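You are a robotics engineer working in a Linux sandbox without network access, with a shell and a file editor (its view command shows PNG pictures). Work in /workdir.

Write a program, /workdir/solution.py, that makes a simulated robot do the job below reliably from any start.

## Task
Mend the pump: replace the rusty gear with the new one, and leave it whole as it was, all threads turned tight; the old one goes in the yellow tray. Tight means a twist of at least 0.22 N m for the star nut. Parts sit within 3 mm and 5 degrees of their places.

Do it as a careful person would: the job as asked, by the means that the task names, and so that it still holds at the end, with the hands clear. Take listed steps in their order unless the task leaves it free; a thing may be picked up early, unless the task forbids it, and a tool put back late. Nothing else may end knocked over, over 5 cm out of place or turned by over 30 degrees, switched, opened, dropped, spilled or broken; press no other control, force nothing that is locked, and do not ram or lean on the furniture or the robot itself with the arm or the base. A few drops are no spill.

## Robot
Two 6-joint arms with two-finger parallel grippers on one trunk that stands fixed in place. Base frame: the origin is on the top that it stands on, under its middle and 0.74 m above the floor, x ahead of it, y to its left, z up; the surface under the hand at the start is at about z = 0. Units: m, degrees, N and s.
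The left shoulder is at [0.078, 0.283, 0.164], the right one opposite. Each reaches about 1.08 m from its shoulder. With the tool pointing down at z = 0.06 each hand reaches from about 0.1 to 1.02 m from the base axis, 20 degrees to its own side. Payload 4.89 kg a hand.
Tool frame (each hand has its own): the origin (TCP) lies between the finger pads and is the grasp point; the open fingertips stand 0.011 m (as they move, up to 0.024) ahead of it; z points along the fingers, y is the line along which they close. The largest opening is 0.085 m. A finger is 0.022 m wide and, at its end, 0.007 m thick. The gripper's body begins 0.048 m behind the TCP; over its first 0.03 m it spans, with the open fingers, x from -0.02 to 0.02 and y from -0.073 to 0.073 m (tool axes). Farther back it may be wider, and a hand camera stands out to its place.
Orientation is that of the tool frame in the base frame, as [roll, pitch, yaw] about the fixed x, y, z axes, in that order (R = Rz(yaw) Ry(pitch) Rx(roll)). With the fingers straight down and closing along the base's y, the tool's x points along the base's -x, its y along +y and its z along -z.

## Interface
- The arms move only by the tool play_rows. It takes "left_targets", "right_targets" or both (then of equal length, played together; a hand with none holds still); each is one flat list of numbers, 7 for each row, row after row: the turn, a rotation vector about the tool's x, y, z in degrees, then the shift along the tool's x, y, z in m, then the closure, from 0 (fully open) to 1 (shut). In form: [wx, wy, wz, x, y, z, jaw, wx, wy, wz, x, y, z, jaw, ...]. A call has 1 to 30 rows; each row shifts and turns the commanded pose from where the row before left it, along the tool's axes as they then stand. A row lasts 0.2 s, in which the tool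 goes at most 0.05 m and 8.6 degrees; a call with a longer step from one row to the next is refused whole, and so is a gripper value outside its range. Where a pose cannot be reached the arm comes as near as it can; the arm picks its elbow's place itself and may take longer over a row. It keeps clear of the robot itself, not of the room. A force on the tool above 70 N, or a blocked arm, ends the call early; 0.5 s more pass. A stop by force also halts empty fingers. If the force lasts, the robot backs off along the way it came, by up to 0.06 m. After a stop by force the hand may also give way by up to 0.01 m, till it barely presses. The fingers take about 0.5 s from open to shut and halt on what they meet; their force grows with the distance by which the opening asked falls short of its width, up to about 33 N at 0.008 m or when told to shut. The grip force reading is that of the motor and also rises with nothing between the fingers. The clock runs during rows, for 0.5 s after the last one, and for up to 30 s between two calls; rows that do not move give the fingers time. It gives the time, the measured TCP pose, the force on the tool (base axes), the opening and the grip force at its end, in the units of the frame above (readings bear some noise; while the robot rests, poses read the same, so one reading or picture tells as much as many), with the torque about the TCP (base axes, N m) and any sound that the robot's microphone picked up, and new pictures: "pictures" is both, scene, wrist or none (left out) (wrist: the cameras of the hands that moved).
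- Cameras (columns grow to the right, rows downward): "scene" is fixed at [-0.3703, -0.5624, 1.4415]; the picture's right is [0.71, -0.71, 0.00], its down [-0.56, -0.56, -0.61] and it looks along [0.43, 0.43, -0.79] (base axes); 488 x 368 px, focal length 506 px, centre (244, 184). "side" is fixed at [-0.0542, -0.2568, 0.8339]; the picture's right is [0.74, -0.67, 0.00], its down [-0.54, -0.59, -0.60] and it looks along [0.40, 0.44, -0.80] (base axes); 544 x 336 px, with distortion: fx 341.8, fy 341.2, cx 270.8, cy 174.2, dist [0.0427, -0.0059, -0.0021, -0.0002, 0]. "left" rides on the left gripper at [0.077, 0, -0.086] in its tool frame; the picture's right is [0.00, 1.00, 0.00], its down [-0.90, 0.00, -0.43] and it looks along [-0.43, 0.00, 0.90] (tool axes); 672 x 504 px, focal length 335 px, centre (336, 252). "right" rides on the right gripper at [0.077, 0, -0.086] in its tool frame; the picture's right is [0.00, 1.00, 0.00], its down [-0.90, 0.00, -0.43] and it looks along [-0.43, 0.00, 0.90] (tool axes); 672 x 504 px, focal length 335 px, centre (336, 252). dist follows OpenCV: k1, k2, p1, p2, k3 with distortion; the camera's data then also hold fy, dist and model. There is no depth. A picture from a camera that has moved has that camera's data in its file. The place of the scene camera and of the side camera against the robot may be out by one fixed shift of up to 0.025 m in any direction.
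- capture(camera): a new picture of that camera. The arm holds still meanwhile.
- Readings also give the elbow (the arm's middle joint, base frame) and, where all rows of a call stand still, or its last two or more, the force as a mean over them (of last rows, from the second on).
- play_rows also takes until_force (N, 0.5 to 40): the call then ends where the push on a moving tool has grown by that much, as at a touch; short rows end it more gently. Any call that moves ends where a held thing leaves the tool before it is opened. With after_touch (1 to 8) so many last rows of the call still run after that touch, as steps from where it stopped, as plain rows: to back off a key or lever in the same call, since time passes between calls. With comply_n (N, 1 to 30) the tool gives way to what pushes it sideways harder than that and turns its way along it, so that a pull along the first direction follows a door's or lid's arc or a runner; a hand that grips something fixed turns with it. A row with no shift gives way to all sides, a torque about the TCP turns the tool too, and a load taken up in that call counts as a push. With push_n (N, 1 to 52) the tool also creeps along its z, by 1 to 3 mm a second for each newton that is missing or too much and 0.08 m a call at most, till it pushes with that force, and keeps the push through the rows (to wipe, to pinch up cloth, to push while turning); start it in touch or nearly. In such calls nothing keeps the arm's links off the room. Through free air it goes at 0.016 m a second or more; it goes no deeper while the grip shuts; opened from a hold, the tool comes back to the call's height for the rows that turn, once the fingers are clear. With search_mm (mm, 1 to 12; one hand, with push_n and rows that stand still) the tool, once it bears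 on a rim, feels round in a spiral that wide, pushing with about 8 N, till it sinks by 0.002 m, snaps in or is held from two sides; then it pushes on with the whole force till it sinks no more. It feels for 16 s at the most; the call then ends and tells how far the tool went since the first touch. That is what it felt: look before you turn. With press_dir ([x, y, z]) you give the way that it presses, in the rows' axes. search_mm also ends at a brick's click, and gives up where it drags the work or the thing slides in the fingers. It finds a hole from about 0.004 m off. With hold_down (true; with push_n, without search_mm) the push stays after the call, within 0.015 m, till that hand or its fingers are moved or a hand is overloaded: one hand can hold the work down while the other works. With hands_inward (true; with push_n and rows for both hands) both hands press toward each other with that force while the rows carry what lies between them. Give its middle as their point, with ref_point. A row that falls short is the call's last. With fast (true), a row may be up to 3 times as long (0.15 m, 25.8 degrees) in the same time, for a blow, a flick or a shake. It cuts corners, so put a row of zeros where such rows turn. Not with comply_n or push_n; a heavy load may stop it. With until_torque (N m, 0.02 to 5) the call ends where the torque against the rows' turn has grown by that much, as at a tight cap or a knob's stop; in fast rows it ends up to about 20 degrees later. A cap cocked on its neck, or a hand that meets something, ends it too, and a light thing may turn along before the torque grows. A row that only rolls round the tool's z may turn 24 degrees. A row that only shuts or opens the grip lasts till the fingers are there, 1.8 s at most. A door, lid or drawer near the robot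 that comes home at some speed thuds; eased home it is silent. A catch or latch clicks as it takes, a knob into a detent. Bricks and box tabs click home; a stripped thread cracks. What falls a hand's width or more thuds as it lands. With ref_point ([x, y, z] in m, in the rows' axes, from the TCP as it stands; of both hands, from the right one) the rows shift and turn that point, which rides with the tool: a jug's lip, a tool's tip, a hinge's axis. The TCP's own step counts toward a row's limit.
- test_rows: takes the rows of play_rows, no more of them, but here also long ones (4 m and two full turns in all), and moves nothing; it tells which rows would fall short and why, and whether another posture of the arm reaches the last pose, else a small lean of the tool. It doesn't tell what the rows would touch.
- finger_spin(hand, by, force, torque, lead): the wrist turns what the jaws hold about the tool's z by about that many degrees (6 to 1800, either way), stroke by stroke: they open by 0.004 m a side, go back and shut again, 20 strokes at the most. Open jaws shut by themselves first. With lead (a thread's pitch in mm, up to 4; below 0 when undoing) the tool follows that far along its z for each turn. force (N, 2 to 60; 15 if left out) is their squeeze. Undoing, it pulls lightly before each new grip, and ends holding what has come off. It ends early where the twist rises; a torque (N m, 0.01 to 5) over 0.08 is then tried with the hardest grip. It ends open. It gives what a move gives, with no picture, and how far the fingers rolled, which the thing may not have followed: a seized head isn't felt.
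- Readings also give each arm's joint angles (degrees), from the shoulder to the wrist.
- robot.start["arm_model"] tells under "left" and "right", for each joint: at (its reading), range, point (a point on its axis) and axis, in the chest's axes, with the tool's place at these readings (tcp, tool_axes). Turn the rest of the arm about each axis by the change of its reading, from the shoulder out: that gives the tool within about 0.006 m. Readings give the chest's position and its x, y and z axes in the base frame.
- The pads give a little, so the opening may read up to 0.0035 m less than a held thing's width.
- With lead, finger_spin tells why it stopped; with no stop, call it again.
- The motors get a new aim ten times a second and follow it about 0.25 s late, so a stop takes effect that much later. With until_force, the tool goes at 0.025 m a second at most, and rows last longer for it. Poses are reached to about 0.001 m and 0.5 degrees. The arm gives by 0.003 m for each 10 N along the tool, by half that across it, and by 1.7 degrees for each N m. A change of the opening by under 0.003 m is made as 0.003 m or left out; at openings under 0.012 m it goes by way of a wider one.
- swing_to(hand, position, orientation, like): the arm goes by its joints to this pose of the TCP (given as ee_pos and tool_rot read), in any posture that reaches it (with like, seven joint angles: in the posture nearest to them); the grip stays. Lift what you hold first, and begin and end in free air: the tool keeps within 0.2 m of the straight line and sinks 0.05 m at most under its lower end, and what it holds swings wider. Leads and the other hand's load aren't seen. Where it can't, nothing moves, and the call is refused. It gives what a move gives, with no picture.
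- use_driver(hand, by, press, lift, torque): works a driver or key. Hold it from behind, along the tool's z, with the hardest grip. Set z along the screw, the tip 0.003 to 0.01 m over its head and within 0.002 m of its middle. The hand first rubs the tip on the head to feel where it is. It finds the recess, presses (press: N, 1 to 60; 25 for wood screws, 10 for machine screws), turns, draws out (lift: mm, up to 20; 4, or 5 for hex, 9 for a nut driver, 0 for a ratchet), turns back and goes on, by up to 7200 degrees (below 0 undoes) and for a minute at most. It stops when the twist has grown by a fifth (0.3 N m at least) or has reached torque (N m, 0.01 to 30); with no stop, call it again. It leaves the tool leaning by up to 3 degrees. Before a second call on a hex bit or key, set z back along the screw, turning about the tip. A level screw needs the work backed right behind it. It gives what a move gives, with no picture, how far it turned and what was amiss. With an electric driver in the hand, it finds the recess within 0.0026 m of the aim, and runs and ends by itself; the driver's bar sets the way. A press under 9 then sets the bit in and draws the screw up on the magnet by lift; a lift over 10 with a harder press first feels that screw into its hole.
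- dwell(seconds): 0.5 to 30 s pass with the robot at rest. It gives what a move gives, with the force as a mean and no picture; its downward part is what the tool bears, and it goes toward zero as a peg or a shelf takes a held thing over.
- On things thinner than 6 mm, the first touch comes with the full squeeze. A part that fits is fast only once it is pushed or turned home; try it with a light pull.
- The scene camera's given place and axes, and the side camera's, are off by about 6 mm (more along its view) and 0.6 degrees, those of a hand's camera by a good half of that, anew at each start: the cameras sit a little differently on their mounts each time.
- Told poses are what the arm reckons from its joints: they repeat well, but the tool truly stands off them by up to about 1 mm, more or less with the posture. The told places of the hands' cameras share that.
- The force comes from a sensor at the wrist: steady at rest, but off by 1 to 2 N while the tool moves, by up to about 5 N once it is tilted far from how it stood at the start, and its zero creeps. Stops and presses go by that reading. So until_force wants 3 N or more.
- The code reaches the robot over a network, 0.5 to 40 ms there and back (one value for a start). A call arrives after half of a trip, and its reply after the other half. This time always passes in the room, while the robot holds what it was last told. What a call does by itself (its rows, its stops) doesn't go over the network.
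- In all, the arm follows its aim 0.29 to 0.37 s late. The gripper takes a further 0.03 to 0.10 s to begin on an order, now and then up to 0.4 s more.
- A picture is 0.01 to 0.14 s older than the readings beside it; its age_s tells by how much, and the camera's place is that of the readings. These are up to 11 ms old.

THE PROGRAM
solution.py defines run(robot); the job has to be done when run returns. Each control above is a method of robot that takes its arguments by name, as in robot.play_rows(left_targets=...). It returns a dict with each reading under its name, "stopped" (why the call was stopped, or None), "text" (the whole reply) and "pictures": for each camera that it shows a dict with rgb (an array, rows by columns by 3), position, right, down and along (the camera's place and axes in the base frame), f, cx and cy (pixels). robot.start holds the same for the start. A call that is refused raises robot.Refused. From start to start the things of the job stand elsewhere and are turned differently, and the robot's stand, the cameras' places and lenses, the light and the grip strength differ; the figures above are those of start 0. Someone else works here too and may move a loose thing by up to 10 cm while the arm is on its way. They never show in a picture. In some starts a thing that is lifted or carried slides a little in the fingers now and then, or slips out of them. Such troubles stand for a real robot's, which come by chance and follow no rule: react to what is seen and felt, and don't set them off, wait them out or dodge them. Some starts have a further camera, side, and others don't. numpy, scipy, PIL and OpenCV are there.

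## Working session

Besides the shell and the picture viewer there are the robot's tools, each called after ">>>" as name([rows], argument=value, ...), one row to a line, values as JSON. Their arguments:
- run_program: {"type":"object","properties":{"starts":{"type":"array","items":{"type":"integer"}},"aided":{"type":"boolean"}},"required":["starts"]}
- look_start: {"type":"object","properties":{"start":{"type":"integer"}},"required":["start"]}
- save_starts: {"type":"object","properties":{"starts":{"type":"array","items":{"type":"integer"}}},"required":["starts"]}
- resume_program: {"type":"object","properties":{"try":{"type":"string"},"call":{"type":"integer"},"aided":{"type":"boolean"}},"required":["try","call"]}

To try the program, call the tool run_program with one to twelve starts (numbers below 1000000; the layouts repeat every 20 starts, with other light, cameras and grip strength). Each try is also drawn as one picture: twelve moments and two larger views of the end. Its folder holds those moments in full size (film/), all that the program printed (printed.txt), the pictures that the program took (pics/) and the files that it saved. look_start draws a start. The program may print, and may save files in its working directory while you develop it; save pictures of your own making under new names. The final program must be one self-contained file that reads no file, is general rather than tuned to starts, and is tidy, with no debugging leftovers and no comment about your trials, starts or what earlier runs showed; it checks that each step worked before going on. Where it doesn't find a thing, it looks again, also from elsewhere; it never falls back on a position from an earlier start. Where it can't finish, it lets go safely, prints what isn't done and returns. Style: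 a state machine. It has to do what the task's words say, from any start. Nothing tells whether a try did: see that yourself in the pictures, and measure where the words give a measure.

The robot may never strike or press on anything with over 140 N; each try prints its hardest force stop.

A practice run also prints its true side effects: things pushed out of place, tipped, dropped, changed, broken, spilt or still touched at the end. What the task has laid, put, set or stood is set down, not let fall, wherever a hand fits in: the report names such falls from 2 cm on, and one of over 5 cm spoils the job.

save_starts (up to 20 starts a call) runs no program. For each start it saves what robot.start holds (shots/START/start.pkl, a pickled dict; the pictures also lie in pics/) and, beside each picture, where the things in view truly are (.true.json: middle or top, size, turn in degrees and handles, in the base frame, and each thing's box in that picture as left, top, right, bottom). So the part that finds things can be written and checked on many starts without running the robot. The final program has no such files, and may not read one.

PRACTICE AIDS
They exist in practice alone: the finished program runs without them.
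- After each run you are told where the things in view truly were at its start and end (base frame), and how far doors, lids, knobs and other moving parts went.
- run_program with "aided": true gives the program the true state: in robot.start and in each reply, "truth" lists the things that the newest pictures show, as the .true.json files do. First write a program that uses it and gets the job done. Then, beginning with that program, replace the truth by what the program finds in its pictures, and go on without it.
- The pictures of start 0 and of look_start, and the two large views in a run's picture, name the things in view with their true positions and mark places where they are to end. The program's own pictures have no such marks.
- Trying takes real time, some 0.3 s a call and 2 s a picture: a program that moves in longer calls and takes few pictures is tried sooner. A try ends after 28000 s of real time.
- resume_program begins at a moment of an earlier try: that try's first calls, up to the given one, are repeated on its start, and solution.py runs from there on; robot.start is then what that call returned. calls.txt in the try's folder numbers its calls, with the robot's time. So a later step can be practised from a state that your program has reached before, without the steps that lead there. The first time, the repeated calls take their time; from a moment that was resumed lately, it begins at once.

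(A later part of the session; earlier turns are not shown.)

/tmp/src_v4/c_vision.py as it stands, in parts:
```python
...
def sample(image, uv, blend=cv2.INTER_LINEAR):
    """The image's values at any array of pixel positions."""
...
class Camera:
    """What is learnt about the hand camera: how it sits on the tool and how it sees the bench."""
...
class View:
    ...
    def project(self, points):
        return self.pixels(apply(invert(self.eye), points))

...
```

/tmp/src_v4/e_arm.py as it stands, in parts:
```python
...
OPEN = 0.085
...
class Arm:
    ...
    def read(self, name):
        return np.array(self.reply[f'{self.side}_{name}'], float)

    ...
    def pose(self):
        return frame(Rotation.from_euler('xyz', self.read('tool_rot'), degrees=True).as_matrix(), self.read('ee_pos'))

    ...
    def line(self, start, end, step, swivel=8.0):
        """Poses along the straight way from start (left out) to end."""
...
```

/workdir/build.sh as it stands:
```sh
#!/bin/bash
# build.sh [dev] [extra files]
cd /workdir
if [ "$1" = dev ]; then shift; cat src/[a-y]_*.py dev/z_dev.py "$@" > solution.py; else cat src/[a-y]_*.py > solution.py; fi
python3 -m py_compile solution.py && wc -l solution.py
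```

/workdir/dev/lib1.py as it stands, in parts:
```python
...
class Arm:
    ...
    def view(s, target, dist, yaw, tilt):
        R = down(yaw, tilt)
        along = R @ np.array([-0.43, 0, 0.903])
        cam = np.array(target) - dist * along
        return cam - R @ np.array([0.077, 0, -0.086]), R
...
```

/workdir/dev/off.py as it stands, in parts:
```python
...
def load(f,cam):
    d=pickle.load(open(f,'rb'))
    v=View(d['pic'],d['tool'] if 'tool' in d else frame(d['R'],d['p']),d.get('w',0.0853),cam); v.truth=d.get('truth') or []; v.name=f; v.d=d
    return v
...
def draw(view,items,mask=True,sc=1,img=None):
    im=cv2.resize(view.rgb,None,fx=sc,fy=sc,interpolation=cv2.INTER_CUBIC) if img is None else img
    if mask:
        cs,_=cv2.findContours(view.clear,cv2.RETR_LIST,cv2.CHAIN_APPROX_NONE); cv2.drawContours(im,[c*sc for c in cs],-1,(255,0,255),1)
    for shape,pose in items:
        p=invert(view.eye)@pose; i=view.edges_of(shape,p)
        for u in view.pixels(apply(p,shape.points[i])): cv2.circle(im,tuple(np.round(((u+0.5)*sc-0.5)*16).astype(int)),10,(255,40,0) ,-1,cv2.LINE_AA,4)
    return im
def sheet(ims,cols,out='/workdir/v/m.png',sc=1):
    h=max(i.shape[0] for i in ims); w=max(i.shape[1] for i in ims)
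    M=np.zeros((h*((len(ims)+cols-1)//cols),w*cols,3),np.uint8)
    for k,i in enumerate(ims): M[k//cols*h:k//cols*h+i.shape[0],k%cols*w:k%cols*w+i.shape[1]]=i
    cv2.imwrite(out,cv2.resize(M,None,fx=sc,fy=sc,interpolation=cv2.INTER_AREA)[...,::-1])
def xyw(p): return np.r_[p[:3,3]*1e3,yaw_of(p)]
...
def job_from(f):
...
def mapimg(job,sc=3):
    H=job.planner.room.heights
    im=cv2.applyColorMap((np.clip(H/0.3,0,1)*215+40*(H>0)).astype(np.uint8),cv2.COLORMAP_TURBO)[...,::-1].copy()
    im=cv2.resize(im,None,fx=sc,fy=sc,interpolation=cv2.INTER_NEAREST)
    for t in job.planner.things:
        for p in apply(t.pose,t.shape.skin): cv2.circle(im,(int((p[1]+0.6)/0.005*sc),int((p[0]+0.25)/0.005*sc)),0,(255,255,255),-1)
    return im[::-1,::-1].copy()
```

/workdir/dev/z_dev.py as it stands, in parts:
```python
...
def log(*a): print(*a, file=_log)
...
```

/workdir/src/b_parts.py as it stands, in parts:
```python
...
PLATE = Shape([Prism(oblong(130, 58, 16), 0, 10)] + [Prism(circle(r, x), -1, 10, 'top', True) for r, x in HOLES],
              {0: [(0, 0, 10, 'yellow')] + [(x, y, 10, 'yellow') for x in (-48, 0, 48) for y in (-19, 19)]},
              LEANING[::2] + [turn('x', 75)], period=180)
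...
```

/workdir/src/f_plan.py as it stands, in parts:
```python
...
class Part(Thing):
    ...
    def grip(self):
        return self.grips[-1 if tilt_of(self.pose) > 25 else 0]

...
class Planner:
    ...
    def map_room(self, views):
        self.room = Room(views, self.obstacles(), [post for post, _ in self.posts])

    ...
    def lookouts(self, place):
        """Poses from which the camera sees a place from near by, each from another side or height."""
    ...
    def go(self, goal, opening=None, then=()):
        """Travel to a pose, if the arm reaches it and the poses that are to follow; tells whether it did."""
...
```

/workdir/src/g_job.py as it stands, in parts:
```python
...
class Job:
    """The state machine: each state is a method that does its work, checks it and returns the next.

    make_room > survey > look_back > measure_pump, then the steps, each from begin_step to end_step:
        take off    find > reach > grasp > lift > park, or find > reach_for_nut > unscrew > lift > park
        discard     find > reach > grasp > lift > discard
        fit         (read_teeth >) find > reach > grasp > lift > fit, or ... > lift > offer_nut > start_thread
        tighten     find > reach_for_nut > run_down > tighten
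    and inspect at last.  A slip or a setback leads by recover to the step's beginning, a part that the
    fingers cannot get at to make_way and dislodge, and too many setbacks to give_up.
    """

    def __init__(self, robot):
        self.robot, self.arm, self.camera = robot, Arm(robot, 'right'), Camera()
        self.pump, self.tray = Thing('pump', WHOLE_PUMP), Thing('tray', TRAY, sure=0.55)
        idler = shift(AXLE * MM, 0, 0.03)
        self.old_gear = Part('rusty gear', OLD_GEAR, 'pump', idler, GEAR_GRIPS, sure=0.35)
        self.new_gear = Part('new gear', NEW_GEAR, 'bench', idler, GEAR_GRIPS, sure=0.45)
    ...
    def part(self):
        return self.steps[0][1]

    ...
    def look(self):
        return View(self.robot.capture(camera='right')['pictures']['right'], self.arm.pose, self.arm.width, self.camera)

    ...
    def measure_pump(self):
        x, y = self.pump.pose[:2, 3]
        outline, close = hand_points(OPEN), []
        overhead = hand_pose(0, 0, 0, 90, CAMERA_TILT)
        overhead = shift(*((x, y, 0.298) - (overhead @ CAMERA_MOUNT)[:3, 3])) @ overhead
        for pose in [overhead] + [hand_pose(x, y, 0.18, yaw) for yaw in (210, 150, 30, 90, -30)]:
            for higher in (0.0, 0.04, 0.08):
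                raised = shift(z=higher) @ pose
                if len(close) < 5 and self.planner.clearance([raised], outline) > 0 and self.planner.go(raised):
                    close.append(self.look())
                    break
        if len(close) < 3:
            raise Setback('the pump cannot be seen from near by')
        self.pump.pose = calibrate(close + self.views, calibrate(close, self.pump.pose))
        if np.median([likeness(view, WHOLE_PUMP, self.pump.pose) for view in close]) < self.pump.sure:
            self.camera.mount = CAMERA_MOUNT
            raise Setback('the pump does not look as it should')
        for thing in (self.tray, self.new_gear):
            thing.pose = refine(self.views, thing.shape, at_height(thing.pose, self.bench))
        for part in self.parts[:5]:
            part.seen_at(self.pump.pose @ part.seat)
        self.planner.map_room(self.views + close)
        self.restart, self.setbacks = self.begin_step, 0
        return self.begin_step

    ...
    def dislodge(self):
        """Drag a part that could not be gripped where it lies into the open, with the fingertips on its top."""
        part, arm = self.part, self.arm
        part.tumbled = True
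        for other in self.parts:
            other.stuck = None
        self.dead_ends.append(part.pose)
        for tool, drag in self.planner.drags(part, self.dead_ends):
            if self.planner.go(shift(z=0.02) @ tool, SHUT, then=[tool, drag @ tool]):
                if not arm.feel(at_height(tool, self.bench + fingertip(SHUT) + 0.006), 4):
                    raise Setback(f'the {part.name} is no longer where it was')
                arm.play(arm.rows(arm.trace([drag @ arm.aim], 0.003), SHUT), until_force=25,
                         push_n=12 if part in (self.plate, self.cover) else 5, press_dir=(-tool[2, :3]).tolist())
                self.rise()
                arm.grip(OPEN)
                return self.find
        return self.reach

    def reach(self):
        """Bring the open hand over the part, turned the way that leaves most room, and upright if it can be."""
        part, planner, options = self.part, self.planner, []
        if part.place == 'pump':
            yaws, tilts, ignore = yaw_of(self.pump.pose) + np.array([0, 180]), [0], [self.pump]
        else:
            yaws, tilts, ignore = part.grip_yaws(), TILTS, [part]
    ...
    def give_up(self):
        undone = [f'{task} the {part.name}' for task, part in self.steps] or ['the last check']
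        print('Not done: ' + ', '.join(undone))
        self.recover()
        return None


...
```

```bash
cd /workdir; cat dev/off.py; cat dev/t27.py; cat dev/z_dev.py | head -120
```

```text
import sys, pickle, glob, time, os
import numpy as np, cv2
np.set_printoptions(precision=2, suppress=True, linewidth=170)
src=''.join(open(f).read() for f in sorted(glob.glob('/workdir/src/[a-y]_*.py')))
exec(compile(src,'sol','exec'))
def load(f,cam):
    d=pickle.load(open(f,'rb'))
    v=View(d['pic'],d['tool'] if 'tool' in d else frame(d['R'],d['p']),d.get('w',0.0853),cam); v.truth=d.get('truth') or []; v.name=f; v.d=d
    return v
def truth(views,name):
    for v in views:
        for t in v.truth:
            if t['name']==name: return t
def draw(view,items,mask=True,sc=1,img=None):
    im=cv2.resize(view.rgb,None,fx=sc,fy=sc,interpolation=cv2.INTER_CUBIC) if img is None else img
    if mask:
        cs,_=cv2.findContours(view.clear,cv2.RETR_LIST,cv2.CHAIN_APPROX_NONE); cv2.drawContours(im,[c*sc for c in cs],-1,(255,0,255),1)
    for shape,pose in items:
        p=invert(view.eye)@pose; i=view.edges_of(shape,p)
        for u in view.pixels(apply(p,shape.points[i])): cv2.circle(im,tuple(np.round(((u+0.5)*sc-0.5)*16).astype(int)),10,(255,40,0) ,-1,cv2.LINE_AA,4)
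    return im
def sheet(ims,cols,out='/workdir/v/m.png',sc=1):
    h=max(i.shape[0] for i in ims); w=max(i.shape[1] for i in ims)
    M=np.zeros((h*((len(ims)+cols-1)//cols),w*cols,3),np.uint8)
    for k,i in enumerate(ims): M[k//cols*h:k//cols*h+i.shape[0],k%cols*w:k%cols*w+i.shape[1]]=i
    cv2.imwrite(out,cv2.resize(M,None,fx=sc,fy=sc,interpolation=cv2.INTER_AREA)[...,::-1])
def xyw(p): return np.r_[p[:3,3]*1e3,yaw_of(p)]
class Fake:
    class Refused(Exception): pass
    def __init__(s,n): s.start=pickle.load(open('/workdir/shots/%d/start.pkl'%(n%20),'rb'))
def job_from(f):
    d=pickle.load(open(f,'rb')); job=Job(Fake(int(re.search(r'start(\d+)',f).group(1))))
    job.camera.mount, job.camera.bench_hue = d['mount'], d['hue']
    job.steps = job.steps[len(job.steps) - d['steps']:]
    job.sweep = d['sweep']; job.arm.aim, job.arm.opening, job.arm.holding = d['aim'], d['opening'], d['holding']
    for t in job.planner.things:
        t.place, t.pose, held, seat = d['things'][t.name]; t.lost = False
        if seat is not None: t.held, t.seat = held, seat
    R = job.planner.room; R.heights = d['heights'].astype(float)
    x, y, z = (R.CORNER[k] + R.CELL * np.arange(R.SIZE[k]) for k in range(3))
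    solid = z < R.heights[..., None] - 1e-3
    for box in R.TRUNK:
        solid[np.ix_(*((axis >= low) & (axis <= high) for axis, (low, high) in zip((x, y, z), box)))] = True
    R.field = (ndimage.distance_transform_edt(~solid) - ndimage.distance_transform_edt(solid)) * R.CELL
    return job
def mapimg(job,sc=3):
    H=job.planner.room.heights
    im=cv2.applyColorMap((np.clip(H/0.3,0,1)*215+40*(H>0)).astype(np.uint8),cv2.COLORMAP_TURBO)[...,::-1].copy()
    im=cv2.resize(im,None,fx=sc,fy=sc,interpolation=cv2.INTER_NEAREST)
    for t in job.planner.things:
        for p in apply(t.pose,t.shape.skin): cv2.circle(im,(int((p[1]+0.6)/0.005*sc),int((p[0]+0.25)/0.005*sc)),0,(255,255,255),-1)
    return im[::-1,::-1].copy()
exec(open('/workdir/dev/off.py').read())
for f in sorted(glob.glob(sys.argv[1]+'/st*_dislodge.pk'))[:12]:
    job=job_from(f); part=[p for p in job.parts if sys.argv[2] in p.name][0]; self=job.planner
    body, hand = apply(part.pose, part.shape.skin), hand_points(min(OPEN, part.grip.width + 0.024))
    top, sole = np.r_[body[:, :2].mean(0), body[:, 2].max()], body * (1, 1, 0) + (0, 0, body[:, 2].min() + 0.006)
    shifts = []
    for direction in circle(1.0, corners=16):
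        offsets = np.outer(np.arange(0.005, 0.151, 0.005), np.r_[direction, 0])
        scrapes = np.cumsum((self.gaps(sole + offsets[:, None], [part]) < 0.001).sum(1))
        for offset, scraped in zip(offsets[4::5], scrapes[4::5]):
            room = max(self.clearance([shift(*offset) @ part.tool_pose(yaw)], hand, [part]) for yaw in part.grip_yaws())
            shifts.append((0.002 * scraped - 3 * min(room, 0.015) + 0.05 * np.linalg.norm(offset) + 0.3 * self.crampedness(top + offset), *offset[:2], scraped/1e3, room, self.crampedness(top + offset)))
    print(f[-18:],xyw(part.pose).round(),tilt_of(part.pose)); print((np.array(sorted(shifts)[:3])*1e3).round())
    print(' best graspable', (np.array([s for s in sorted(shifts) if s[4]>0.004][:1])*1e3).round())
    tool,drag=next(self.drags(part,[])); print('   chosen',drag[:2,3]*1e3)


# ======== dev wrapper
import pickle, time, traceback
np.set_printoptions(precision=1, suppress=True, linewidth=200)
_log = open('log.txt', 'w', buffering=1)
_t0 = time.time()
def log(*a): print(*a, file=_log)
def xyw(p): return np.r_[p[:3,3]*1e3, yaw_of(p), tilt_of(p)]
def heldstr(h): return xyw(DOWN @ h)
_n = [0]; _calls = [0]
def _wrap(cls, name, post):
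    f = getattr(cls, name)
    def g(self, *a, **k):
        r = f(self, *a, **k); post(self, r, *a, **k); return r
    g.__name__ = name; setattr(cls, name, g)
def _state(name):
    f = getattr(Job, name)
    def g(self):
        log('== %s %s  clock %.0f real %.0f cpu %.0f call %d' % (name, self.steps and (self.task, self.part.name), self.arm.reply['clock'], time.time()-_t0, time.process_time(), _calls[0]))
        try:
            pickle.dump(dict(state=name, call=_calls[0], mount=self.camera.mount, hue=self.camera.bench_hue, steps=len(self.steps), sweep=self.sweep, aim=self.arm.aim, opening=self.arm.opening, holding=self.arm.holding, heights=self.planner.room.heights.astype(np.float16),
                         things={t.name: (t.place, t.pose, getattr(t,'held',None), getattr(t,'seat',None)) for t in self.planner.things}), open('st%03d_%s.pk' % (_calls[0], name), 'wb'))
            return f(self)
        except (Slipped, Setback) as e:
            log('!! ', type(e).__name__, e, xyw(self.arm.pose)); raise
        except Exception:
            log(traceback.format_exc()); raise
    g.__name__ = name; setattr(Job, name, g)
for _s in STATES if 'STATES' in globals() else 'make_room survey look_back measure_pump read_teeth find reach grasp reach_for_nut unscrew lift park discard fit offer_nut start_thread run_down tighten recover inspect give_up dislodge make_way'.split():
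    if hasattr(Job, _s): _state(_s)
def _look(self, v):
    _n[0] += 1; v.n = _n[0]
    pickle.dump(dict(pic=dict(rgb=v.rgb, f=v.focal, cx=v.centre[0]+.5, cy=v.centre[1]+.5), tool=v.tool, w=v.width, truth=self.robot.truth, mount=self.camera.mount, hue=self.camera.bench_hue), open('v%03d.pkl' % _n[0], 'wb'))
    log('  look', _n[0], xyw(v.tool @ DOWN), 'w %.1f' % (v.width*1e3))
_wrap(Job, 'look', _look)
def _tr(self, thing):
    names = {'rusty gear': 'gear', 'cover': 'pump cover', 'pump': 'pump cover', 'tray': 'tray', 'front star nut': 'star nut', 'rear star nut': 'star nut'}
    c = [t for t in self.robot.truth or [] if names.get(thing.name, thing.name) in t['name'] and 'centre' in t]
    if not c or thing.pose is None: return ''
    t = min(c, key=lambda t: np.linalg.norm(np.array(t['centre'][:2])-thing.pose[:2,3])); return 'true %s %s %s' % (t['centre'], t.get('yaw'), t.get('tilt'))
def _seen(tag):
    def post(self, r, view, thing, *a, **k): log('   ', tag, thing.name, r, xyw(thing.pose), '%.2f' % likeness(view, thing.shape, thing.pose), _tr(self, thing))
    return post
for _s in ('shows_at', 'sight', 'see_in_pump'): _wrap(Job, _s, _seen(_s))
_pih = pose_in_hand
def pose_in_hand(view, shape, held):
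    r = _pih(view, shape, held); log('    in hand %.2f' % r[0], heldstr(held), '->', heldstr(r[1])); return r
_play = Arm.play
def play(self, rows, free=False, **g):
    try: return _play(self, rows, free, **g)
    finally:
        st = self.reply['stopped'] or ''
        log('    play %d' % len(rows), g or '', xyw(self.pose @ DOWN), 'e', ((self.pose-self.aim)[:3,3]*1e3), 'F', self.read('wrist_force'), 'Mz %.2f' % self.torque, 'w %.1f' % (self.width*1e3), st[11:75], self.reply.get('sound') or '')
Arm.play = play
_fo = Arm.first_out_of_reach
_wrap(Arm, 'first_out_of_reach', lambda self, r, w, o: r is not None and log('    out of reach', r, len(w), xyw(w[r] @ DOWN)))
class _Robot:
    def __init__(self, r): self._r = r; self.start = r.start; self.Refused = r.Refused; self.truth = r.start.get('truth')
    def __getattr__(self, name):
        f = getattr(self._r, name)
        def g(**k):
            _calls[0] += 1; r = f(**k)
            if name == 'capture': self.truth = r.get('truth')
            return r
        return g
def run(robot):
    job = Job(_Robot(robot))
    if 'RESUME' in globals(): RESUME(job)
    job.run()
    log('END real %.0f cpu %.0f clock %.0f' % (time.time()-_t0, time.process_time(), job.arm.reply['clock']))
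_dt = detect_tumbled
def detect_tumbled(views, shape, *a):
    t = time.process_time(); r = _dt(views, shape, *a)
    log('    tumbled %.0fs' % (time.process_time()-t), ' | '.join('%.2f %s' % (s, xyw(p).round()) for s, p in r[:4])); return r
_wrap(Job, 'sight_tumbled', lambda self, r, views, thing, *a: log('    sight_tumbled', thing.name, r, thing.tumbled, xyw(thing.pose), 'mid', apply(thing.pose, np.array([0,0,thing.shape.height/2]))*1e3, _tr(self, thing)))
```

```bash
cd /workdir; cat > /tmp/e1.py <<'E'
exec(open('/workdir/dev/off.py').read())
job=job_from('runs/041_start63/st143_dislodge.pk')
vs=[load('runs/041_start63/v%03d.pkl'%k,job.camera) for k in (26,31,32,33,34)]
ims=[draw(v,[(PLATE,job.plate.pose)]) for v in vs]
m=mapimg(job,2); ims.append(m)
sheet(ims,3,sc=0.8)
print(xyw(job.pump.pose),xyw(job.plate.pose))
E
python3 /tmp/e1.py
```

```text
[195.   150.16  -0.19 -90.01] [298.39 127.41  -0.78 -77.01]
```

View /workdir/v/m.png

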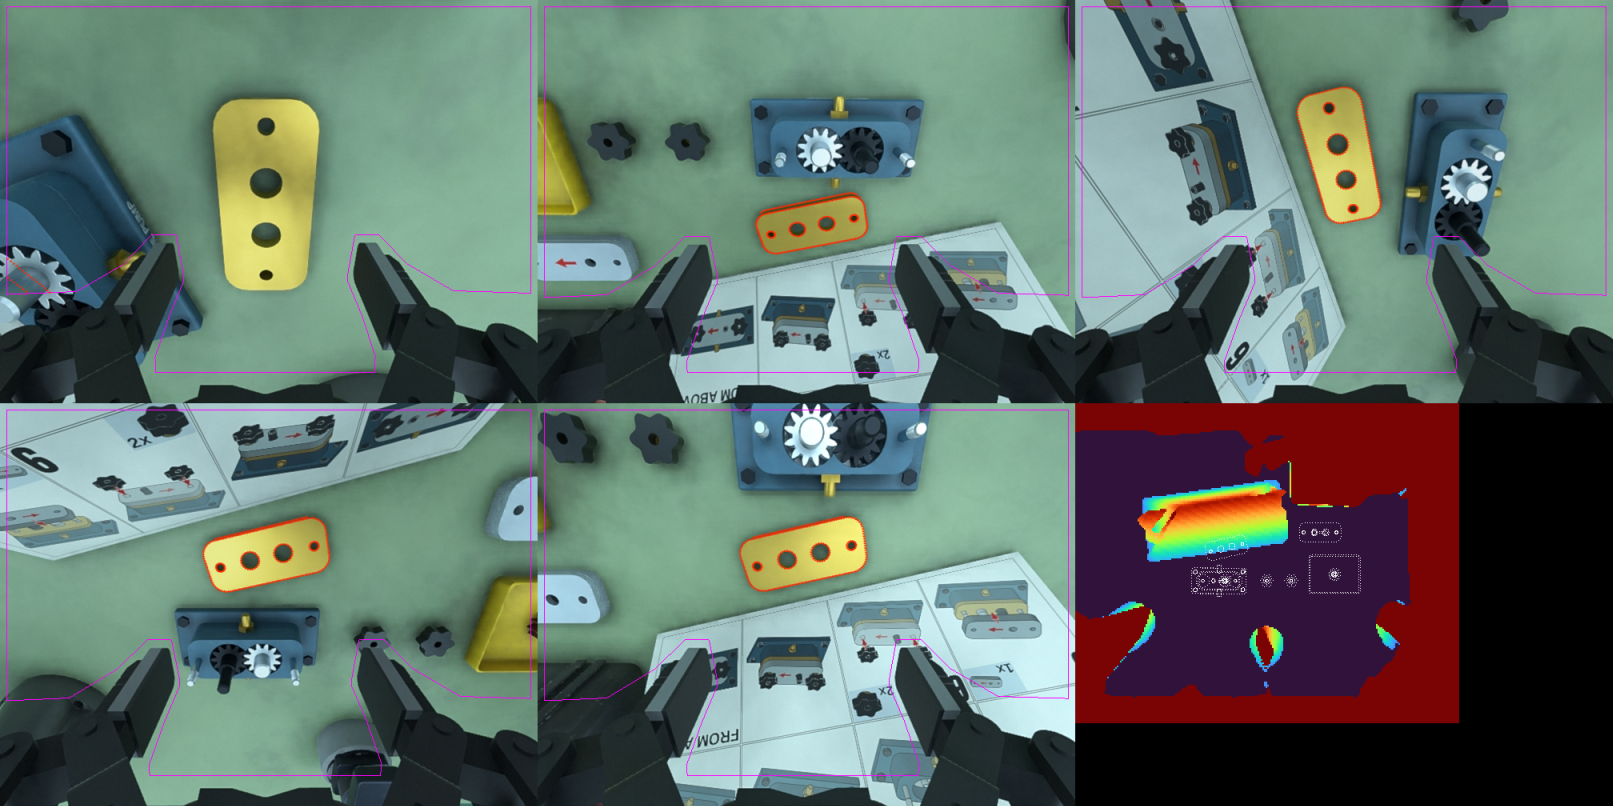

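```bash
cd /workdir; cat > /tmp/e2.py <<'E'
exec(open('/workdir/dev/off.py').read())
job=job_from('runs/041_start63/st143_dislodge.pk')
print(sorted(glob.glob('runs/*start63'))); print(open('dev/remap.py').read())
vs=[load('runs/041_start63/v%03d.pkl'%k,job.camera) for k in (31,32,33,34)]
ims=[]
H=job.planner.room.heights
R=job.planner.room
x, y, z = (R.CORNER[k] + R.CELL * np.arange(R.SIZE[k]) for k in range(3))
j=np.argmin(abs(y-0.127)); print(np.c_[x,H[:,j]][100:165:2].T*1e3)
for v in vs:
    for h in (0,):
        X,Y=np.meshgrid(np.arange(0.1,0.5,0.001),np.arange(-0.1,0.35,0.001),indexing='ij')
        uv=v.project(np.stack([X,Y,X*0+h],-1)); im=sample(v.rgb,uv)[::-1,::-1].copy()
        for xx in np.arange(0.1,0.5,0.05): cv2.line(im,(0,int((0.5-xx)*1000)),(450,int((0.5-xx)*1000)),(255,0,0),1)
        ims.append(im)
sheet(ims,4)
E
python3 /tmp/e2.py
```

```text
['runs/034_start63', 'runs/036_start63', 'runs/041_start63']
# usage: remap.py run/stNNN_state.pk  -> /tmp/remapped.pk with the map made by the present code
exec(open('/workdir/dev/off.py').read())
f=sys.argv[1]; run=os.path.dirname(f)
job=job_from(sorted(glob.glob(run+'/st*_find.pk'))[0])
txt=open(run+'/log.txt').read(); n=txt[:txt.index('== find')].count('  look ')
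job.planner.map_room([load(run+'/v%03d.pkl'%k,job.camera) for k in range(1,n+1)])
d=pickle.load(open(f,'rb')); d['heights']=job.planner.room.heights.astype(np.float16); pickle.dump(d,open('/tmp/remapped.pk','wb'))

[[250.   260.   270.   280.   290.   300.   310.   320.   330.   340.   350.   360.   370.   380.   390.   400.   410.   420.   430.   440.   450.   460.   470.
  480.   490.   500.   510.   520.   530.   540.   550.   560.   570.  ]
 [  0.     0.     0.     0.    40.01  49.99  70.01  90.03  99.98 120.   130.   150.02 170.04 180.05 199.95 209.96 229.98 250.   260.01 280.03 250.   189.94 120.
   60.     0.     0.     0.     0.     0.     0.     0.     0.     0.  ]]
```

View /workdir/v/m.png

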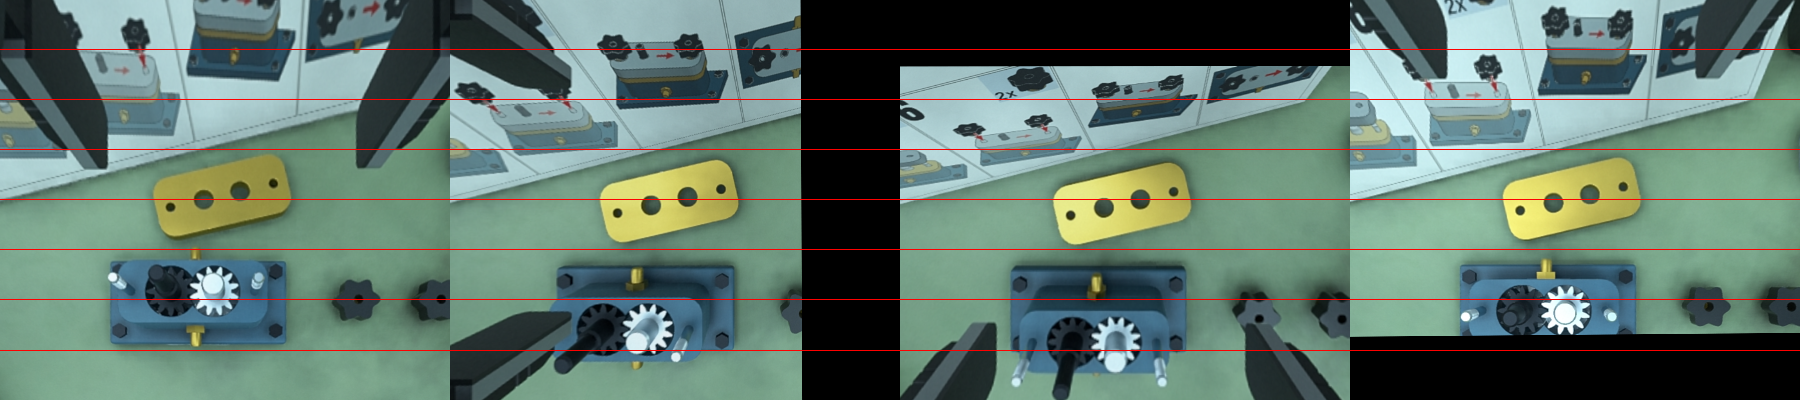

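```bash
cd /workdir; cat > /tmp/e3.py <<'E'
exec(open('/workdir/dev/off.py').read())
job=job_from('runs/041_start63/st143_dislodge.pk')
fs=['runs/034_start63/v001.pkl','runs/034_start63/v003.pkl']+['runs/041_start63/v%03d.pkl'%k for k in (1,2,3,4,5,8,12,13,14,15,16,17,19,20,24,25)]
ims=[]
for f in fs:
    v=load(f,job.camera)
    X,Y=np.meshgrid(np.arange(0.1,0.5,0.001),np.arange(-0.1,0.35,0.001),indexing='ij')
    uv=v.project(np.stack([X,Y,X*0],-1)); im=sample(v.rgb,uv)[::-1,::-1].copy()
    for xx in np.arange(0.1,0.5,0.05): cv2.line(im,(0,int((0.5-xx)*1000)),(450,int((0.5-xx)*1000)),(255,0,0),1)
    cv2.putText(im,f[5:],(5,390),0,0.6,(255,255,0),2)
    ims.append(im)
sheet(ims,6,sc=0.6)
E
python3 /tmp/e3.py; sed -n 1,139p runs/041_start63/log.txt | grep -v "see_in_pump\|tumbled " | cut -c1-170 | grep -A7 "== dislodge"
```

```text
== dislodge ('fit', 'bearing plate')  clock 446 real 752 cpu 35 call 19
    play 22  [122.6 199.6  66.2  45.    0.1] e [0.5 0.2 0.1] F [-0.5 -0.1 -0.1] Mz 0.00 w 0.0  
    play 15 {'until_force': 4} [122.7 199.6  42.1  45.    0.1] e [ 0.6  0.2 -0. ] F [-0.6  0.5  0.5] Mz 0.00 w 0.0 row 12 (right hand): the force on the tool changed by a
    play 26 {'until_force': 25, 'push_n': 12, 'press_dir': [1.2246467991473532e-16, -0.0, 1.0]} [ 70.8 148.8  34.   45.    0.6] e [0. 0. 0.] F [ 3.8  4.4 12.1] Mz -0.02 w
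    play 4  [ 69.  146.8 133.1  45.    0.2] e [0. 0. 0.] F [-0.7  0.7 -0.7] Mz -0.01 w 0.0  
    play 1  [ 69.  146.8 133.   45.    0.2] e [ 0.   0.  -0.1] F [-1.   0.8 -0.7] Mz 0.01 w 84.0  
== find ('fit', 'bearing plate')  clock 478 real 798 cpu 36 call 25
    play 9  [126.7 190.  170.1  89.8   0.2] e [0.4 0.4 0.1] F [-0.9  0.1 -0.1] Mz 0.00 w 84.0  
--
== dislodge ('fit', 'bearing plate')  clock 537 real 905 cpu 73 call 58
    play 12  [111.1 199.3  53.1 135.2   0.2] e [ 0.4  0.1 -0.1] F [-0.6  1.1  0.6] Mz 0.02 w 0.0  
    play 10 {'until_force': 4} [110.9 198.8  34.  135.2   0.2] e [ 0.4 -0.4 -0. ] F [-0.3  0.7  1.1] Mz 0.00 w 0.0 row 10 (right hand): the force on the tool changed by a
    play 34 {'until_force': 25, 'push_n': 12, 'press_dir': [1.2246467991473532e-16, -0.0, 1.0]} [ 73.1 111.1  33.9 135.2   0.7] e [0. 0. 0.] F [ 1.9  5.4 10.6] Mz 0.01 w 
    play 4  [ 73.  108.3 133.3 135.2   0.2] e [0. 0. 0.] F [ 0.2  0.6 -0.5] Mz 0.00 w 0.0  
    play 1  [ 73.  108.4 133.1 135.2   0.3] e [ 0.   0.1 -0.2] F [ 0.1  0.7 -0.6] Mz 0.00 w 84.0  
== find ('fit', 'bearing plate')  clock 569 real 935 cpu 74 call 65
    play 9  [113.6 186.6 169.8  89.9   0.2] e [ 0.   0.2 -0. ] F [-0.9  0.  -0.1] Mz 0.01 w 84.0  
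```

View /workdir/v/m.png

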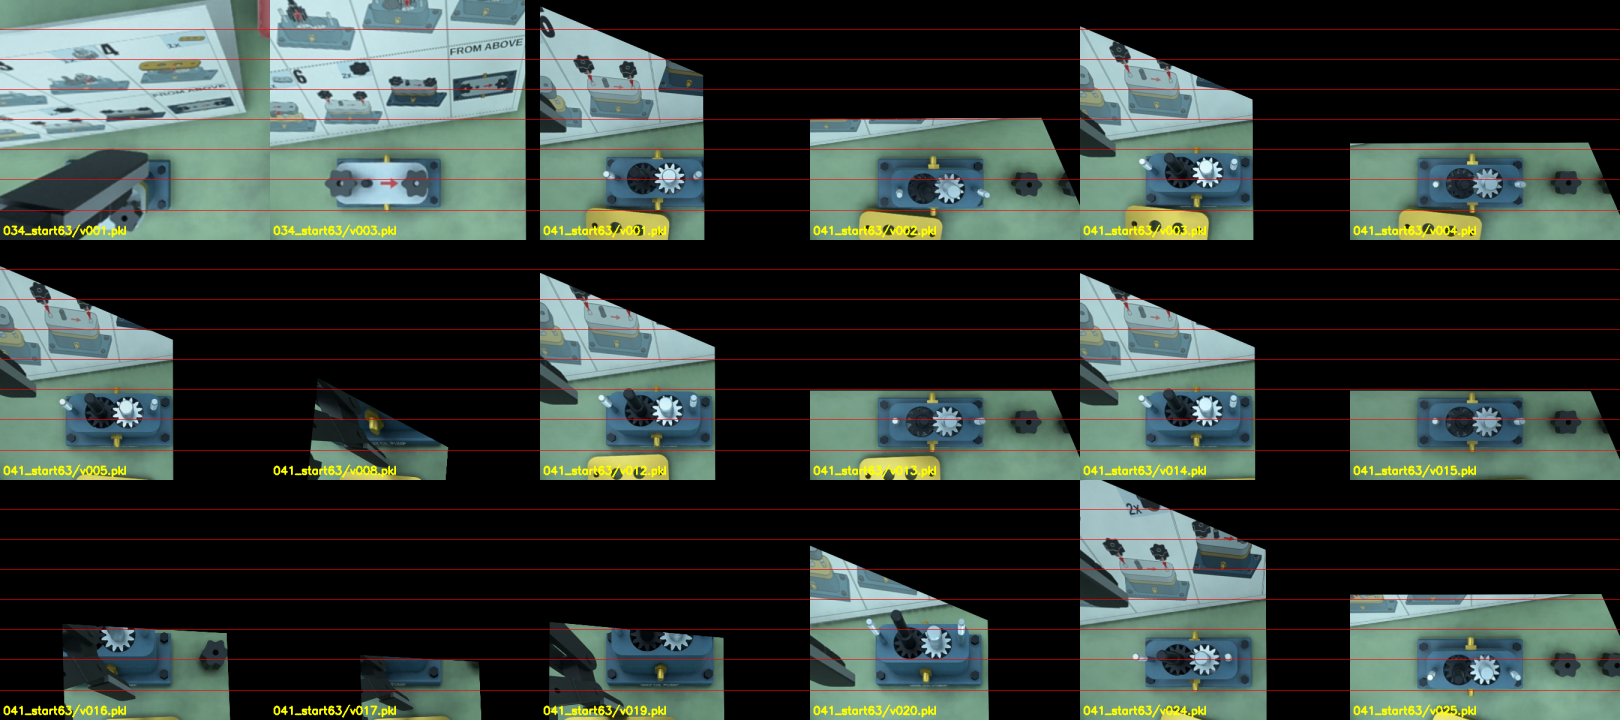

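```bash
cd /workdir; cat dev/mkresume.py; cat dev/x_resume.py | cut -c1-200 | head -30; cat dev/x_drop.py dev/x_par.py; grep -c "" runs/041_start63/calls.txt; sed -n 1,5p runs/041_start63/calls.txt | cut -c1-200; sed -n 455,465p runs/041_start63/calls.txt | cut -c1-160
```

```text
# usage: mkresume.py run/stNNN_state.pk [state] -> dev/x_resume.py (self-contained)
import sys,pickle,base64,zlib
d=pickle.load(open(sys.argv[1],'rb'))
if len(sys.argv)>2: d['state']=sys.argv[2]
blob=base64.b64encode(zlib.compress(pickle.dumps(d))).decode()
open('/workdir/dev/x_resume.py','w').write('''
import base64, zlib
_D = pickle.loads(zlib.decompress(base64.b64decode(%r)))
def RESUME(job):
    d = _D
    job.camera.mount, job.camera.bench_hue = d['mount'], d['hue']
    job.steps = job.steps[len(job.steps) - d['steps']:]
    job.sweep = d['sweep']; job.arm.aim, job.arm.opening, job.arm.holding = d['aim'], d['opening'], d['holding']
    for t in job.planner.things:
        t.place, t.pose, held, seat = d['things'][t.name]; t.lost = False
        if seat is not None: t.held, t.seat = held, seat
    R = job.planner.room; R.heights = d['heights'].astype(float)
    x, y, z = (R.CORNER[k] + R.CELL * np.arange(R.SIZE[k]) for k in range(3))
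    solid = z < R.heights[..., None] - 1e-3
    for box in R.TRUNK:
        solid[np.ix_(*((axis >= low) & (axis <= high) for axis, (low, high) in zip((x, y, z), box)))] = True
    R.field = (ndimage.distance_transform_edt(~solid) - ndimage.distance_transform_edt(solid)) * R.CELL
    def first():
        job.restart = job.begin_step
        if 'HOOK' in globals(): return HOOK(job)
        return getattr(job, d['state'])
    job.restart = first
''' % blob)
print(d['call'], d['state'])

import base64, zlib
_D = pickle.loads(zlib.decompress(base64.b64decode('eJztnQt4FNXZxxdICN8W+AqGW0WWe7Ikm+xuFgVETmiUW+SWXgTMgwlJlk0bct0AIUWoyiWwFj4YBFFBQAoCLlgKxNpmkJUasKAW5S4RqFjwArQgd/LNmbOT2dmd7H32TIbz/z+Phs3szDvvL++Z
def RESUME(job):
    d = _D
    job.camera.mount, job.camera.bench_hue = d['mount'], d['hue']
    job.steps = job.steps[len(job.steps) - d['steps']:]
    job.sweep = d['sweep']; job.arm.aim, job.arm.opening, job.arm.holding = d['aim'], d['opening'], d['holding']
    for t in job.planner.things:
        t.place, t.pose, held, seat = d['things'][t.name]; t.lost = False
        if seat is not None: t.held, t.seat = held, seat
    R = job.planner.room; R.heights = d['heights'].astype(float)
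    x, y, z = (R.CORNER[k] + R.CELL * np.arange(R.SIZE[k]) for k in range(3))
    solid = z < R.heights[..., None] - 1e-3
    for box in R.TRUNK:
        solid[np.ix_(*((axis >= low) & (axis <= high) for axis, (low, high) in zip((x, y, z), box)))] = True
    R.field = (ndimage.distance_transform_edt(~solid) - ndimage.distance_transform_edt(solid)) * R.CELL
    def first():
        job.restart = job.begin_step
        if 'HOOK' in globals(): return HOOK(job)
        return getattr(job, d['state'])
    job.restart = first
def HOOK(job):
    arm, part = job.arm, job.part
    rng = np.random.default_rng(SEED); count = [0]
    job.steps = [('fit', part)] + [('fit', p) for p in job.parts if p is not part and p.place == 'bench' and p is not job.old_gear]
    job.begin_step = lambda: job.find
    def drop():
        log('DONE after setbacks', job.setbacks, 'held', heldstr(part.held))
        count[0] += 1
        if count[0] > DROPS: job.put_on_bench(); return None
        job.setbacks = 0; job.dead_ends = []
        x, y, h = WHERE(job, rng, count[0]); speed = rng.choice(SPEEDS); a = rng.uniform(0, 6.28)
        step = np.array([math.cos(a), math.sin(a), 0]) * speed
        for _ in range(30):
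            tool = level(x, y, h, yaw_of(hand_pose(0,0,0,90 + rng.uniform(-SWING, SWING)) @ part.held)) @ invert(part.held)
            pivot = (tool @ part.held)[:3, 3]; tilted = tool @ turn('y', rng.choice(DROPTILT))
            tool = shift(*(pivot - (tilted @ part.held)[:3, 3])) @ tilted
            if job.planner.clearance([tool], job.planner.outline(0.06)) > 0.003 and job.planner.go(shift(*(-2*step)) @ tool): break
        else: log('NO WAY'); return drop
        arm.holding = None
        rows = arm.rows([shift(*(k*step)) @ tool for k in (-1, 0, 1)], part.grip.width + 0.006)
        rows[0][6] = 1.0
        arm.play(rows)
        log('DROP', count[0], h, speed)
        raise Slipped
    drop.__name__ = 'drop'
    job.offer_nut = job.fit = drop
    job.give_up = lambda: log('GAVE UP')
    job.restart = job.begin_step
    return drop
SEED=8; DROPS=6; DROPTILT=[0]; SPEEDS=[0, 0.015]; SWING=30
def WHERE(job, rng, k):
    a, r = rng.uniform(0, 6.28), rng.uniform(0.015, 0.06)
    return job.pump.pose[0, 3] + r * math.cos(a), job.pump.pose[1, 3] + r * math.sin(a), 0.115
560
1 8.3 s play_rows
2 9.9 s play_rows
3 10.0 s test_rows
4 13.6 s play_rows
5 13.6 s capture
455 691.9 s capture
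456 692.0 s test_rows
457 695.5 s play_rows
458 695.5 s capture
459 701.6 s test_rows
460 707.4 s play_rows
461 707.5 s capture
462 718.2 s play_rows
463 719.0 s play_rows
464 719.0 s test_rows
465 722.6 s play_rows
```

```bash
cd /workdir; cp -r src /tmp/src_v5; python3 - <<'E'
p='src/g_job.py'; s=open(p).read()
s=s.replace("""        self.planner.map_room(self.views + close)
""","""        self.views += close
        self.planner.map_room(self.views)
""")
s=s.replace("""                arm.grip(OPEN)
                return self.find
        return self.reach
""","""                arm.grip(OPEN)
                return self.find
        return self.remap

    def remap(self):
        \"\"\"Map the room anew, since something in it may have been pushed aside.\"\"\"
        poses = [view.tool for view in self.views] + list(self.planner.lookouts(self.part.pose[:2, 3]))
        self.planner.map_room([self.look() for pose in poses if self.planner.go(pose, OPEN)])
        return self.reach
""")
s=s.replace("""    fingers cannot get at to make_way and dislodge, and too many setbacks to give_up.""","""    fingers cannot get at to make_way, dislodge and remap, and too many setbacks to give_up.""")
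open(p,'w').write(s)
p='dev/z_dev.py'; s=open(p).read()
s=s.replace("dislodge make_way'","dislodge make_way remap'"); open(p,'w').write(s)
E
python3 dev/mkresume.py runs/041_start63/st143_dislodge.pk
python3 - <<'E'
exec(open('/workdir/dev/off.py').read())
txt=open('/workdir/runs/034_start63/log.txt').read(); n=txt[:txt.index('== find')].count('  look ')
tools=[load('/workdir/runs/034_start63/v%03d.pkl'%k,Camera()).tool.round(4).tolist() for k in range(1,n+1)]
open('/workdir/dev/x_views.py','w').write('''
def HOOK(job):
    class V: pass
    for t in %r:
        v=V(); v.tool=np.array(t); v.tool[:3,:3]=Rotation.from_matrix(v.tool[:3,:3]).as_matrix(); job.views.append(v)
    job.part.tumbled=True; job.part.stuck=job.part.pose
    return job.dislodge
''' % tools)
print(n)
E
./build.sh dev dev/x_resume.py dev/x_views.py
```

```text
143 dislodge
10
1865 solution.py
```

>>> resume_program(try="041_start63", call=461, aided=true)

```text
start 63: the program ran to its end; ended at 1111 s after 217 calls; force stops 0; side effects: none; picture: runs/042_start63/film.png
truly, at the start (base frame, m): drive gear middle [0.195, 0.168, 0.063], turned -90.0 degrees; new gear middle [0.059, 0.118, 0.02], turned -6.0 degrees; bearing plate middle [0.195, 0.15, 0.055], turned -90.0 degrees; pump cover middle [0.195, 0.15, 0.069], turned -90.0 degrees; star nut middle [0.195, 0.201, 0.089], turned -90.0 degrees; star nut middle [0.195, 0.099, 0.089], turned -90.0 degrees; yellow tray top [0.215, -0.21, 0.004], turned -90.0 degrees; repair tool box lid middle [0.539, -0.28, 0.167], turned to -0.0 degrees (shut 0.0, open 105.0); repair tool box middle [0.54, -0.28, 0.062], turned -90.0 degrees; worn parts tray middle [0.215, -0.21, 0.013], turned -90.0 degrees
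truly, at the end (base frame, m): 
truly, parts that move: repair tool box lid turns from 0 (shut) to 105 (open) degrees: -0 at the start, -0 to -0 on the way, -0 at the end
inspect: the pump does not look whole
inspect: the pump does not look whole
inspect: the pump does not look whole
inspect: the pump does not look whole
inspect: the pump does not look whole
inspect: the pump does not look whole
inspect: the pump does not look whole
inspect: the pump does not look whole
inspect: the pump does not look whole
inspect: the pump does not look whole
inspect: the pump does not look whole
inspect: the pump does not look whole
Not done: the last check
```

```bash
cd /workdir; grep "^==\|^!!" runs/042_start63/log.txt | cut -c1-120 | head -30
```

```text
== dislodge ('fit', 'front star nut')  clock 708 real 323 cpu 7 call 0
== find ('fit', 'front star nut')  clock 731 real 352 cpu 10 call 6
== reach ('fit', 'front star nut')  clock 736 real 394 cpu 44 call 12
== grasp ('fit', 'front star nut')  clock 770 real 421 cpu 45 call 14
== lift ('fit', 'front star nut')  clock 776 real 430 cpu 46 call 20
== offer_nut ('fit', 'front star nut')  clock 776 real 430 cpu 46 call 20
== start_thread ('fit', 'front star nut')  clock 784 real 443 cpu 46 call 25
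== find ('tighten', 'front star nut')  clock 794 real 456 cpu 46 call 30
== reach_for_nut ('tighten', 'front star nut')  clock 796 real 460 cpu 47 call 33
== run_down ('tighten', 'front star nut')  clock 804 real 467 cpu 47 call 36
== tighten ('tighten', 'front star nut')  clock 897 real 587 cpu 47 call 69
== find ('fit', 'rear star nut')  clock 915 real 617 cpu 48 call 84
== reach ('fit', 'rear star nut')  clock 918 real 623 cpu 48 call 87
== grasp ('fit', 'rear star nut')  clock 920 real 626 cpu 49 call 89
== lift ('fit', 'rear star nut')  clock 925 real 638 cpu 49 call 95
== offer_nut ('fit', 'rear star nut')  clock 925 real 638 cpu 49 call 95
== start_thread ('fit', 'rear star nut')  clock 933 real 653 cpu 49 call 100
== find ('tighten', 'rear star nut')  clock 943 real 669 cpu 49 call 105
== reach_for_nut ('tighten', 'rear star nut')  clock 946 real 675 cpu 50 call 108
== run_down ('tighten', 'rear star nut')  clock 953 real 682 cpu 50 call 111
== tighten ('tighten', 'rear star nut')  clock 1056 real 815 cpu 50 call 144
== inspect []  clock 1072 real 838 cpu 51 call 157
!!  Setback the pump does not look whole [195.3 149.8 200.   53.1 179.7]
== recover []  clock 1076 real 844 cpu 52 call 160
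== inspect []  clock 1078 real 846 cpu 52 call 162
!!  Setback the pump does not look whole [195.4 151.1 199.4  90.  179.8]
== recover []  clock 1079 real 848 cpu 52 call 165
== inspect []  clock 1081 real 851 cpu 52 call 167
!!  Setback the pump does not look whole [195.1 149.7 200.5  90.  179.8]
== recover []  clock 1082 real 854 cpu 52 call 170
```

```bash
cd /workdir; sed -i 's/    job.part.tumbled=True; job.part.stuck=job.part.pose/    job.steps=[("fit",job.plate),("fit",job.cover)]+job.steps; job.part.tumbled=True; job.part.stuck=job.part.pose/' dev/x_views.py; ./build.sh dev dev/x_resume.py dev/x_views.py
```

```text
1865 solution.py
```

>>> resume_program(try="041_start63", call=461, aided=true)

```text
start 63: the program ran to its end; ended at 1206 s after 261 calls; force stops 0; side effects: none; picture: runs/043_start63/film.png
truly, at the start (base frame, m): drive gear middle [0.195, 0.168, 0.063], turned -90.0 degrees; new gear middle [0.059, 0.118, 0.02], turned -6.0 degrees; bearing plate middle [0.195, 0.15, 0.055], turned -90.0 degrees; pump cover middle [0.195, 0.15, 0.069], turned -90.0 degrees; star nut middle [0.195, 0.201, 0.089], turned -90.0 degrees; star nut middle [0.195, 0.099, 0.089], turned -90.0 degrees; yellow tray top [0.215, -0.21, 0.004], turned -90.0 degrees; repair tool box lid middle [0.539, -0.28, 0.167], turned to -0.0 degrees (shut 0.0, open 105.0); repair tool box middle [0.54, -0.28, 0.062], turned -90.0 degrees; worn parts tray middle [0.215, -0.21, 0.013], turned -90.0 degrees
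truly, at the end (base frame, m): drive gear middle [0.195, 0.168, 0.063], turned -92.0 degrees; bearing plate middle [0.195, 0.15, 0.055], turned -90.0 degrees; pump cover middle [0.195, 0.151, 0.069], turned -90.0 degrees; star nut middle [0.195, 0.201, 0.089], turned 62.0 degrees; star nut middle [0.195, 0.099, 0.089], turned -119.0 degrees; rusty gear middle [0.213, -0.211, 0.024], turned -75.0 degrees; yellow tray top [0.215, -0.21, 0.004], turned -90.0 degrees; worn parts tray middle [0.215, -0.21, 0.013], turned -90.0 degrees; repair tool box lid middle [0.539, -0.28, 0.167], turned to -0.0 degrees (shut 0.0, open 105.0); repair tool box middle [0.54, -0.28, 0.062], turned -90.0 degrees
truly, parts that move: repair tool box lid turns from 0 (shut) to 105 (open) degrees: -0 at the start, -0 to -0 on the way, -0 at the end
reach: the fingers cannot get at the bearing plate
The pump is mended and the rusty gear is in the tray.
```

```bash
cd /workdir; grep "^==\|^!!" runs/043_start63/log.txt | cut -c1-120 | head -20
```

```text
== dislodge ('fit', 'bearing plate')  clock 708 real 4 cpu 5 call 0
== remap ('fit', 'bearing plate')  clock 708 real 7 cpu 8 call 0
== reach ('fit', 'bearing plate')  clock 769 real 91 cpu 14 call 45
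!!  Setback the fingers cannot get at the bearing plate [299.2 127.2 250.1  89.8 179.9]
== recover ('fit', 'bearing plate')  clock 769 real 91 cpu 15 call 45
== find ('fit', 'bearing plate')  clock 777 real 99 cpu 15 call 47
== make_way ('fit', 'bearing plate')  clock 787 real 122 cpu 24 call 53
== dislodge ('fit', 'bearing plate')  clock 787 real 122 cpu 24 call 53
== find ('fit', 'bearing plate')  clock 817 real 157 cpu 25 call 60
== reach ('fit', 'bearing plate')  clock 823 real 171 cpu 34 call 66
== grasp ('fit', 'bearing plate')  clock 835 real 180 cpu 34 call 68
== lift ('fit', 'bearing plate')  clock 841 real 190 cpu 34 call 74
== fit ('fit', 'bearing plate')  clock 841 real 190 cpu 34 call 74
== find ('fit', 'cover')  clock 853 real 208 cpu 35 call 82
== reach ('fit', 'cover')  clock 856 real 212 cpu 35 call 85
== grasp ('fit', 'cover')  clock 858 real 215 cpu 36 call 87
== lift ('fit', 'cover')  clock 864 real 227 cpu 36 call 93
== fit ('fit', 'cover')  clock 864 real 227 cpu 36 call 93
== find ('fit', 'front star nut')  clock 877 real 253 cpu 37 call 101
== reach ('fit', 'front star nut')  clock 879 real 257 cpu 37 call 104
```

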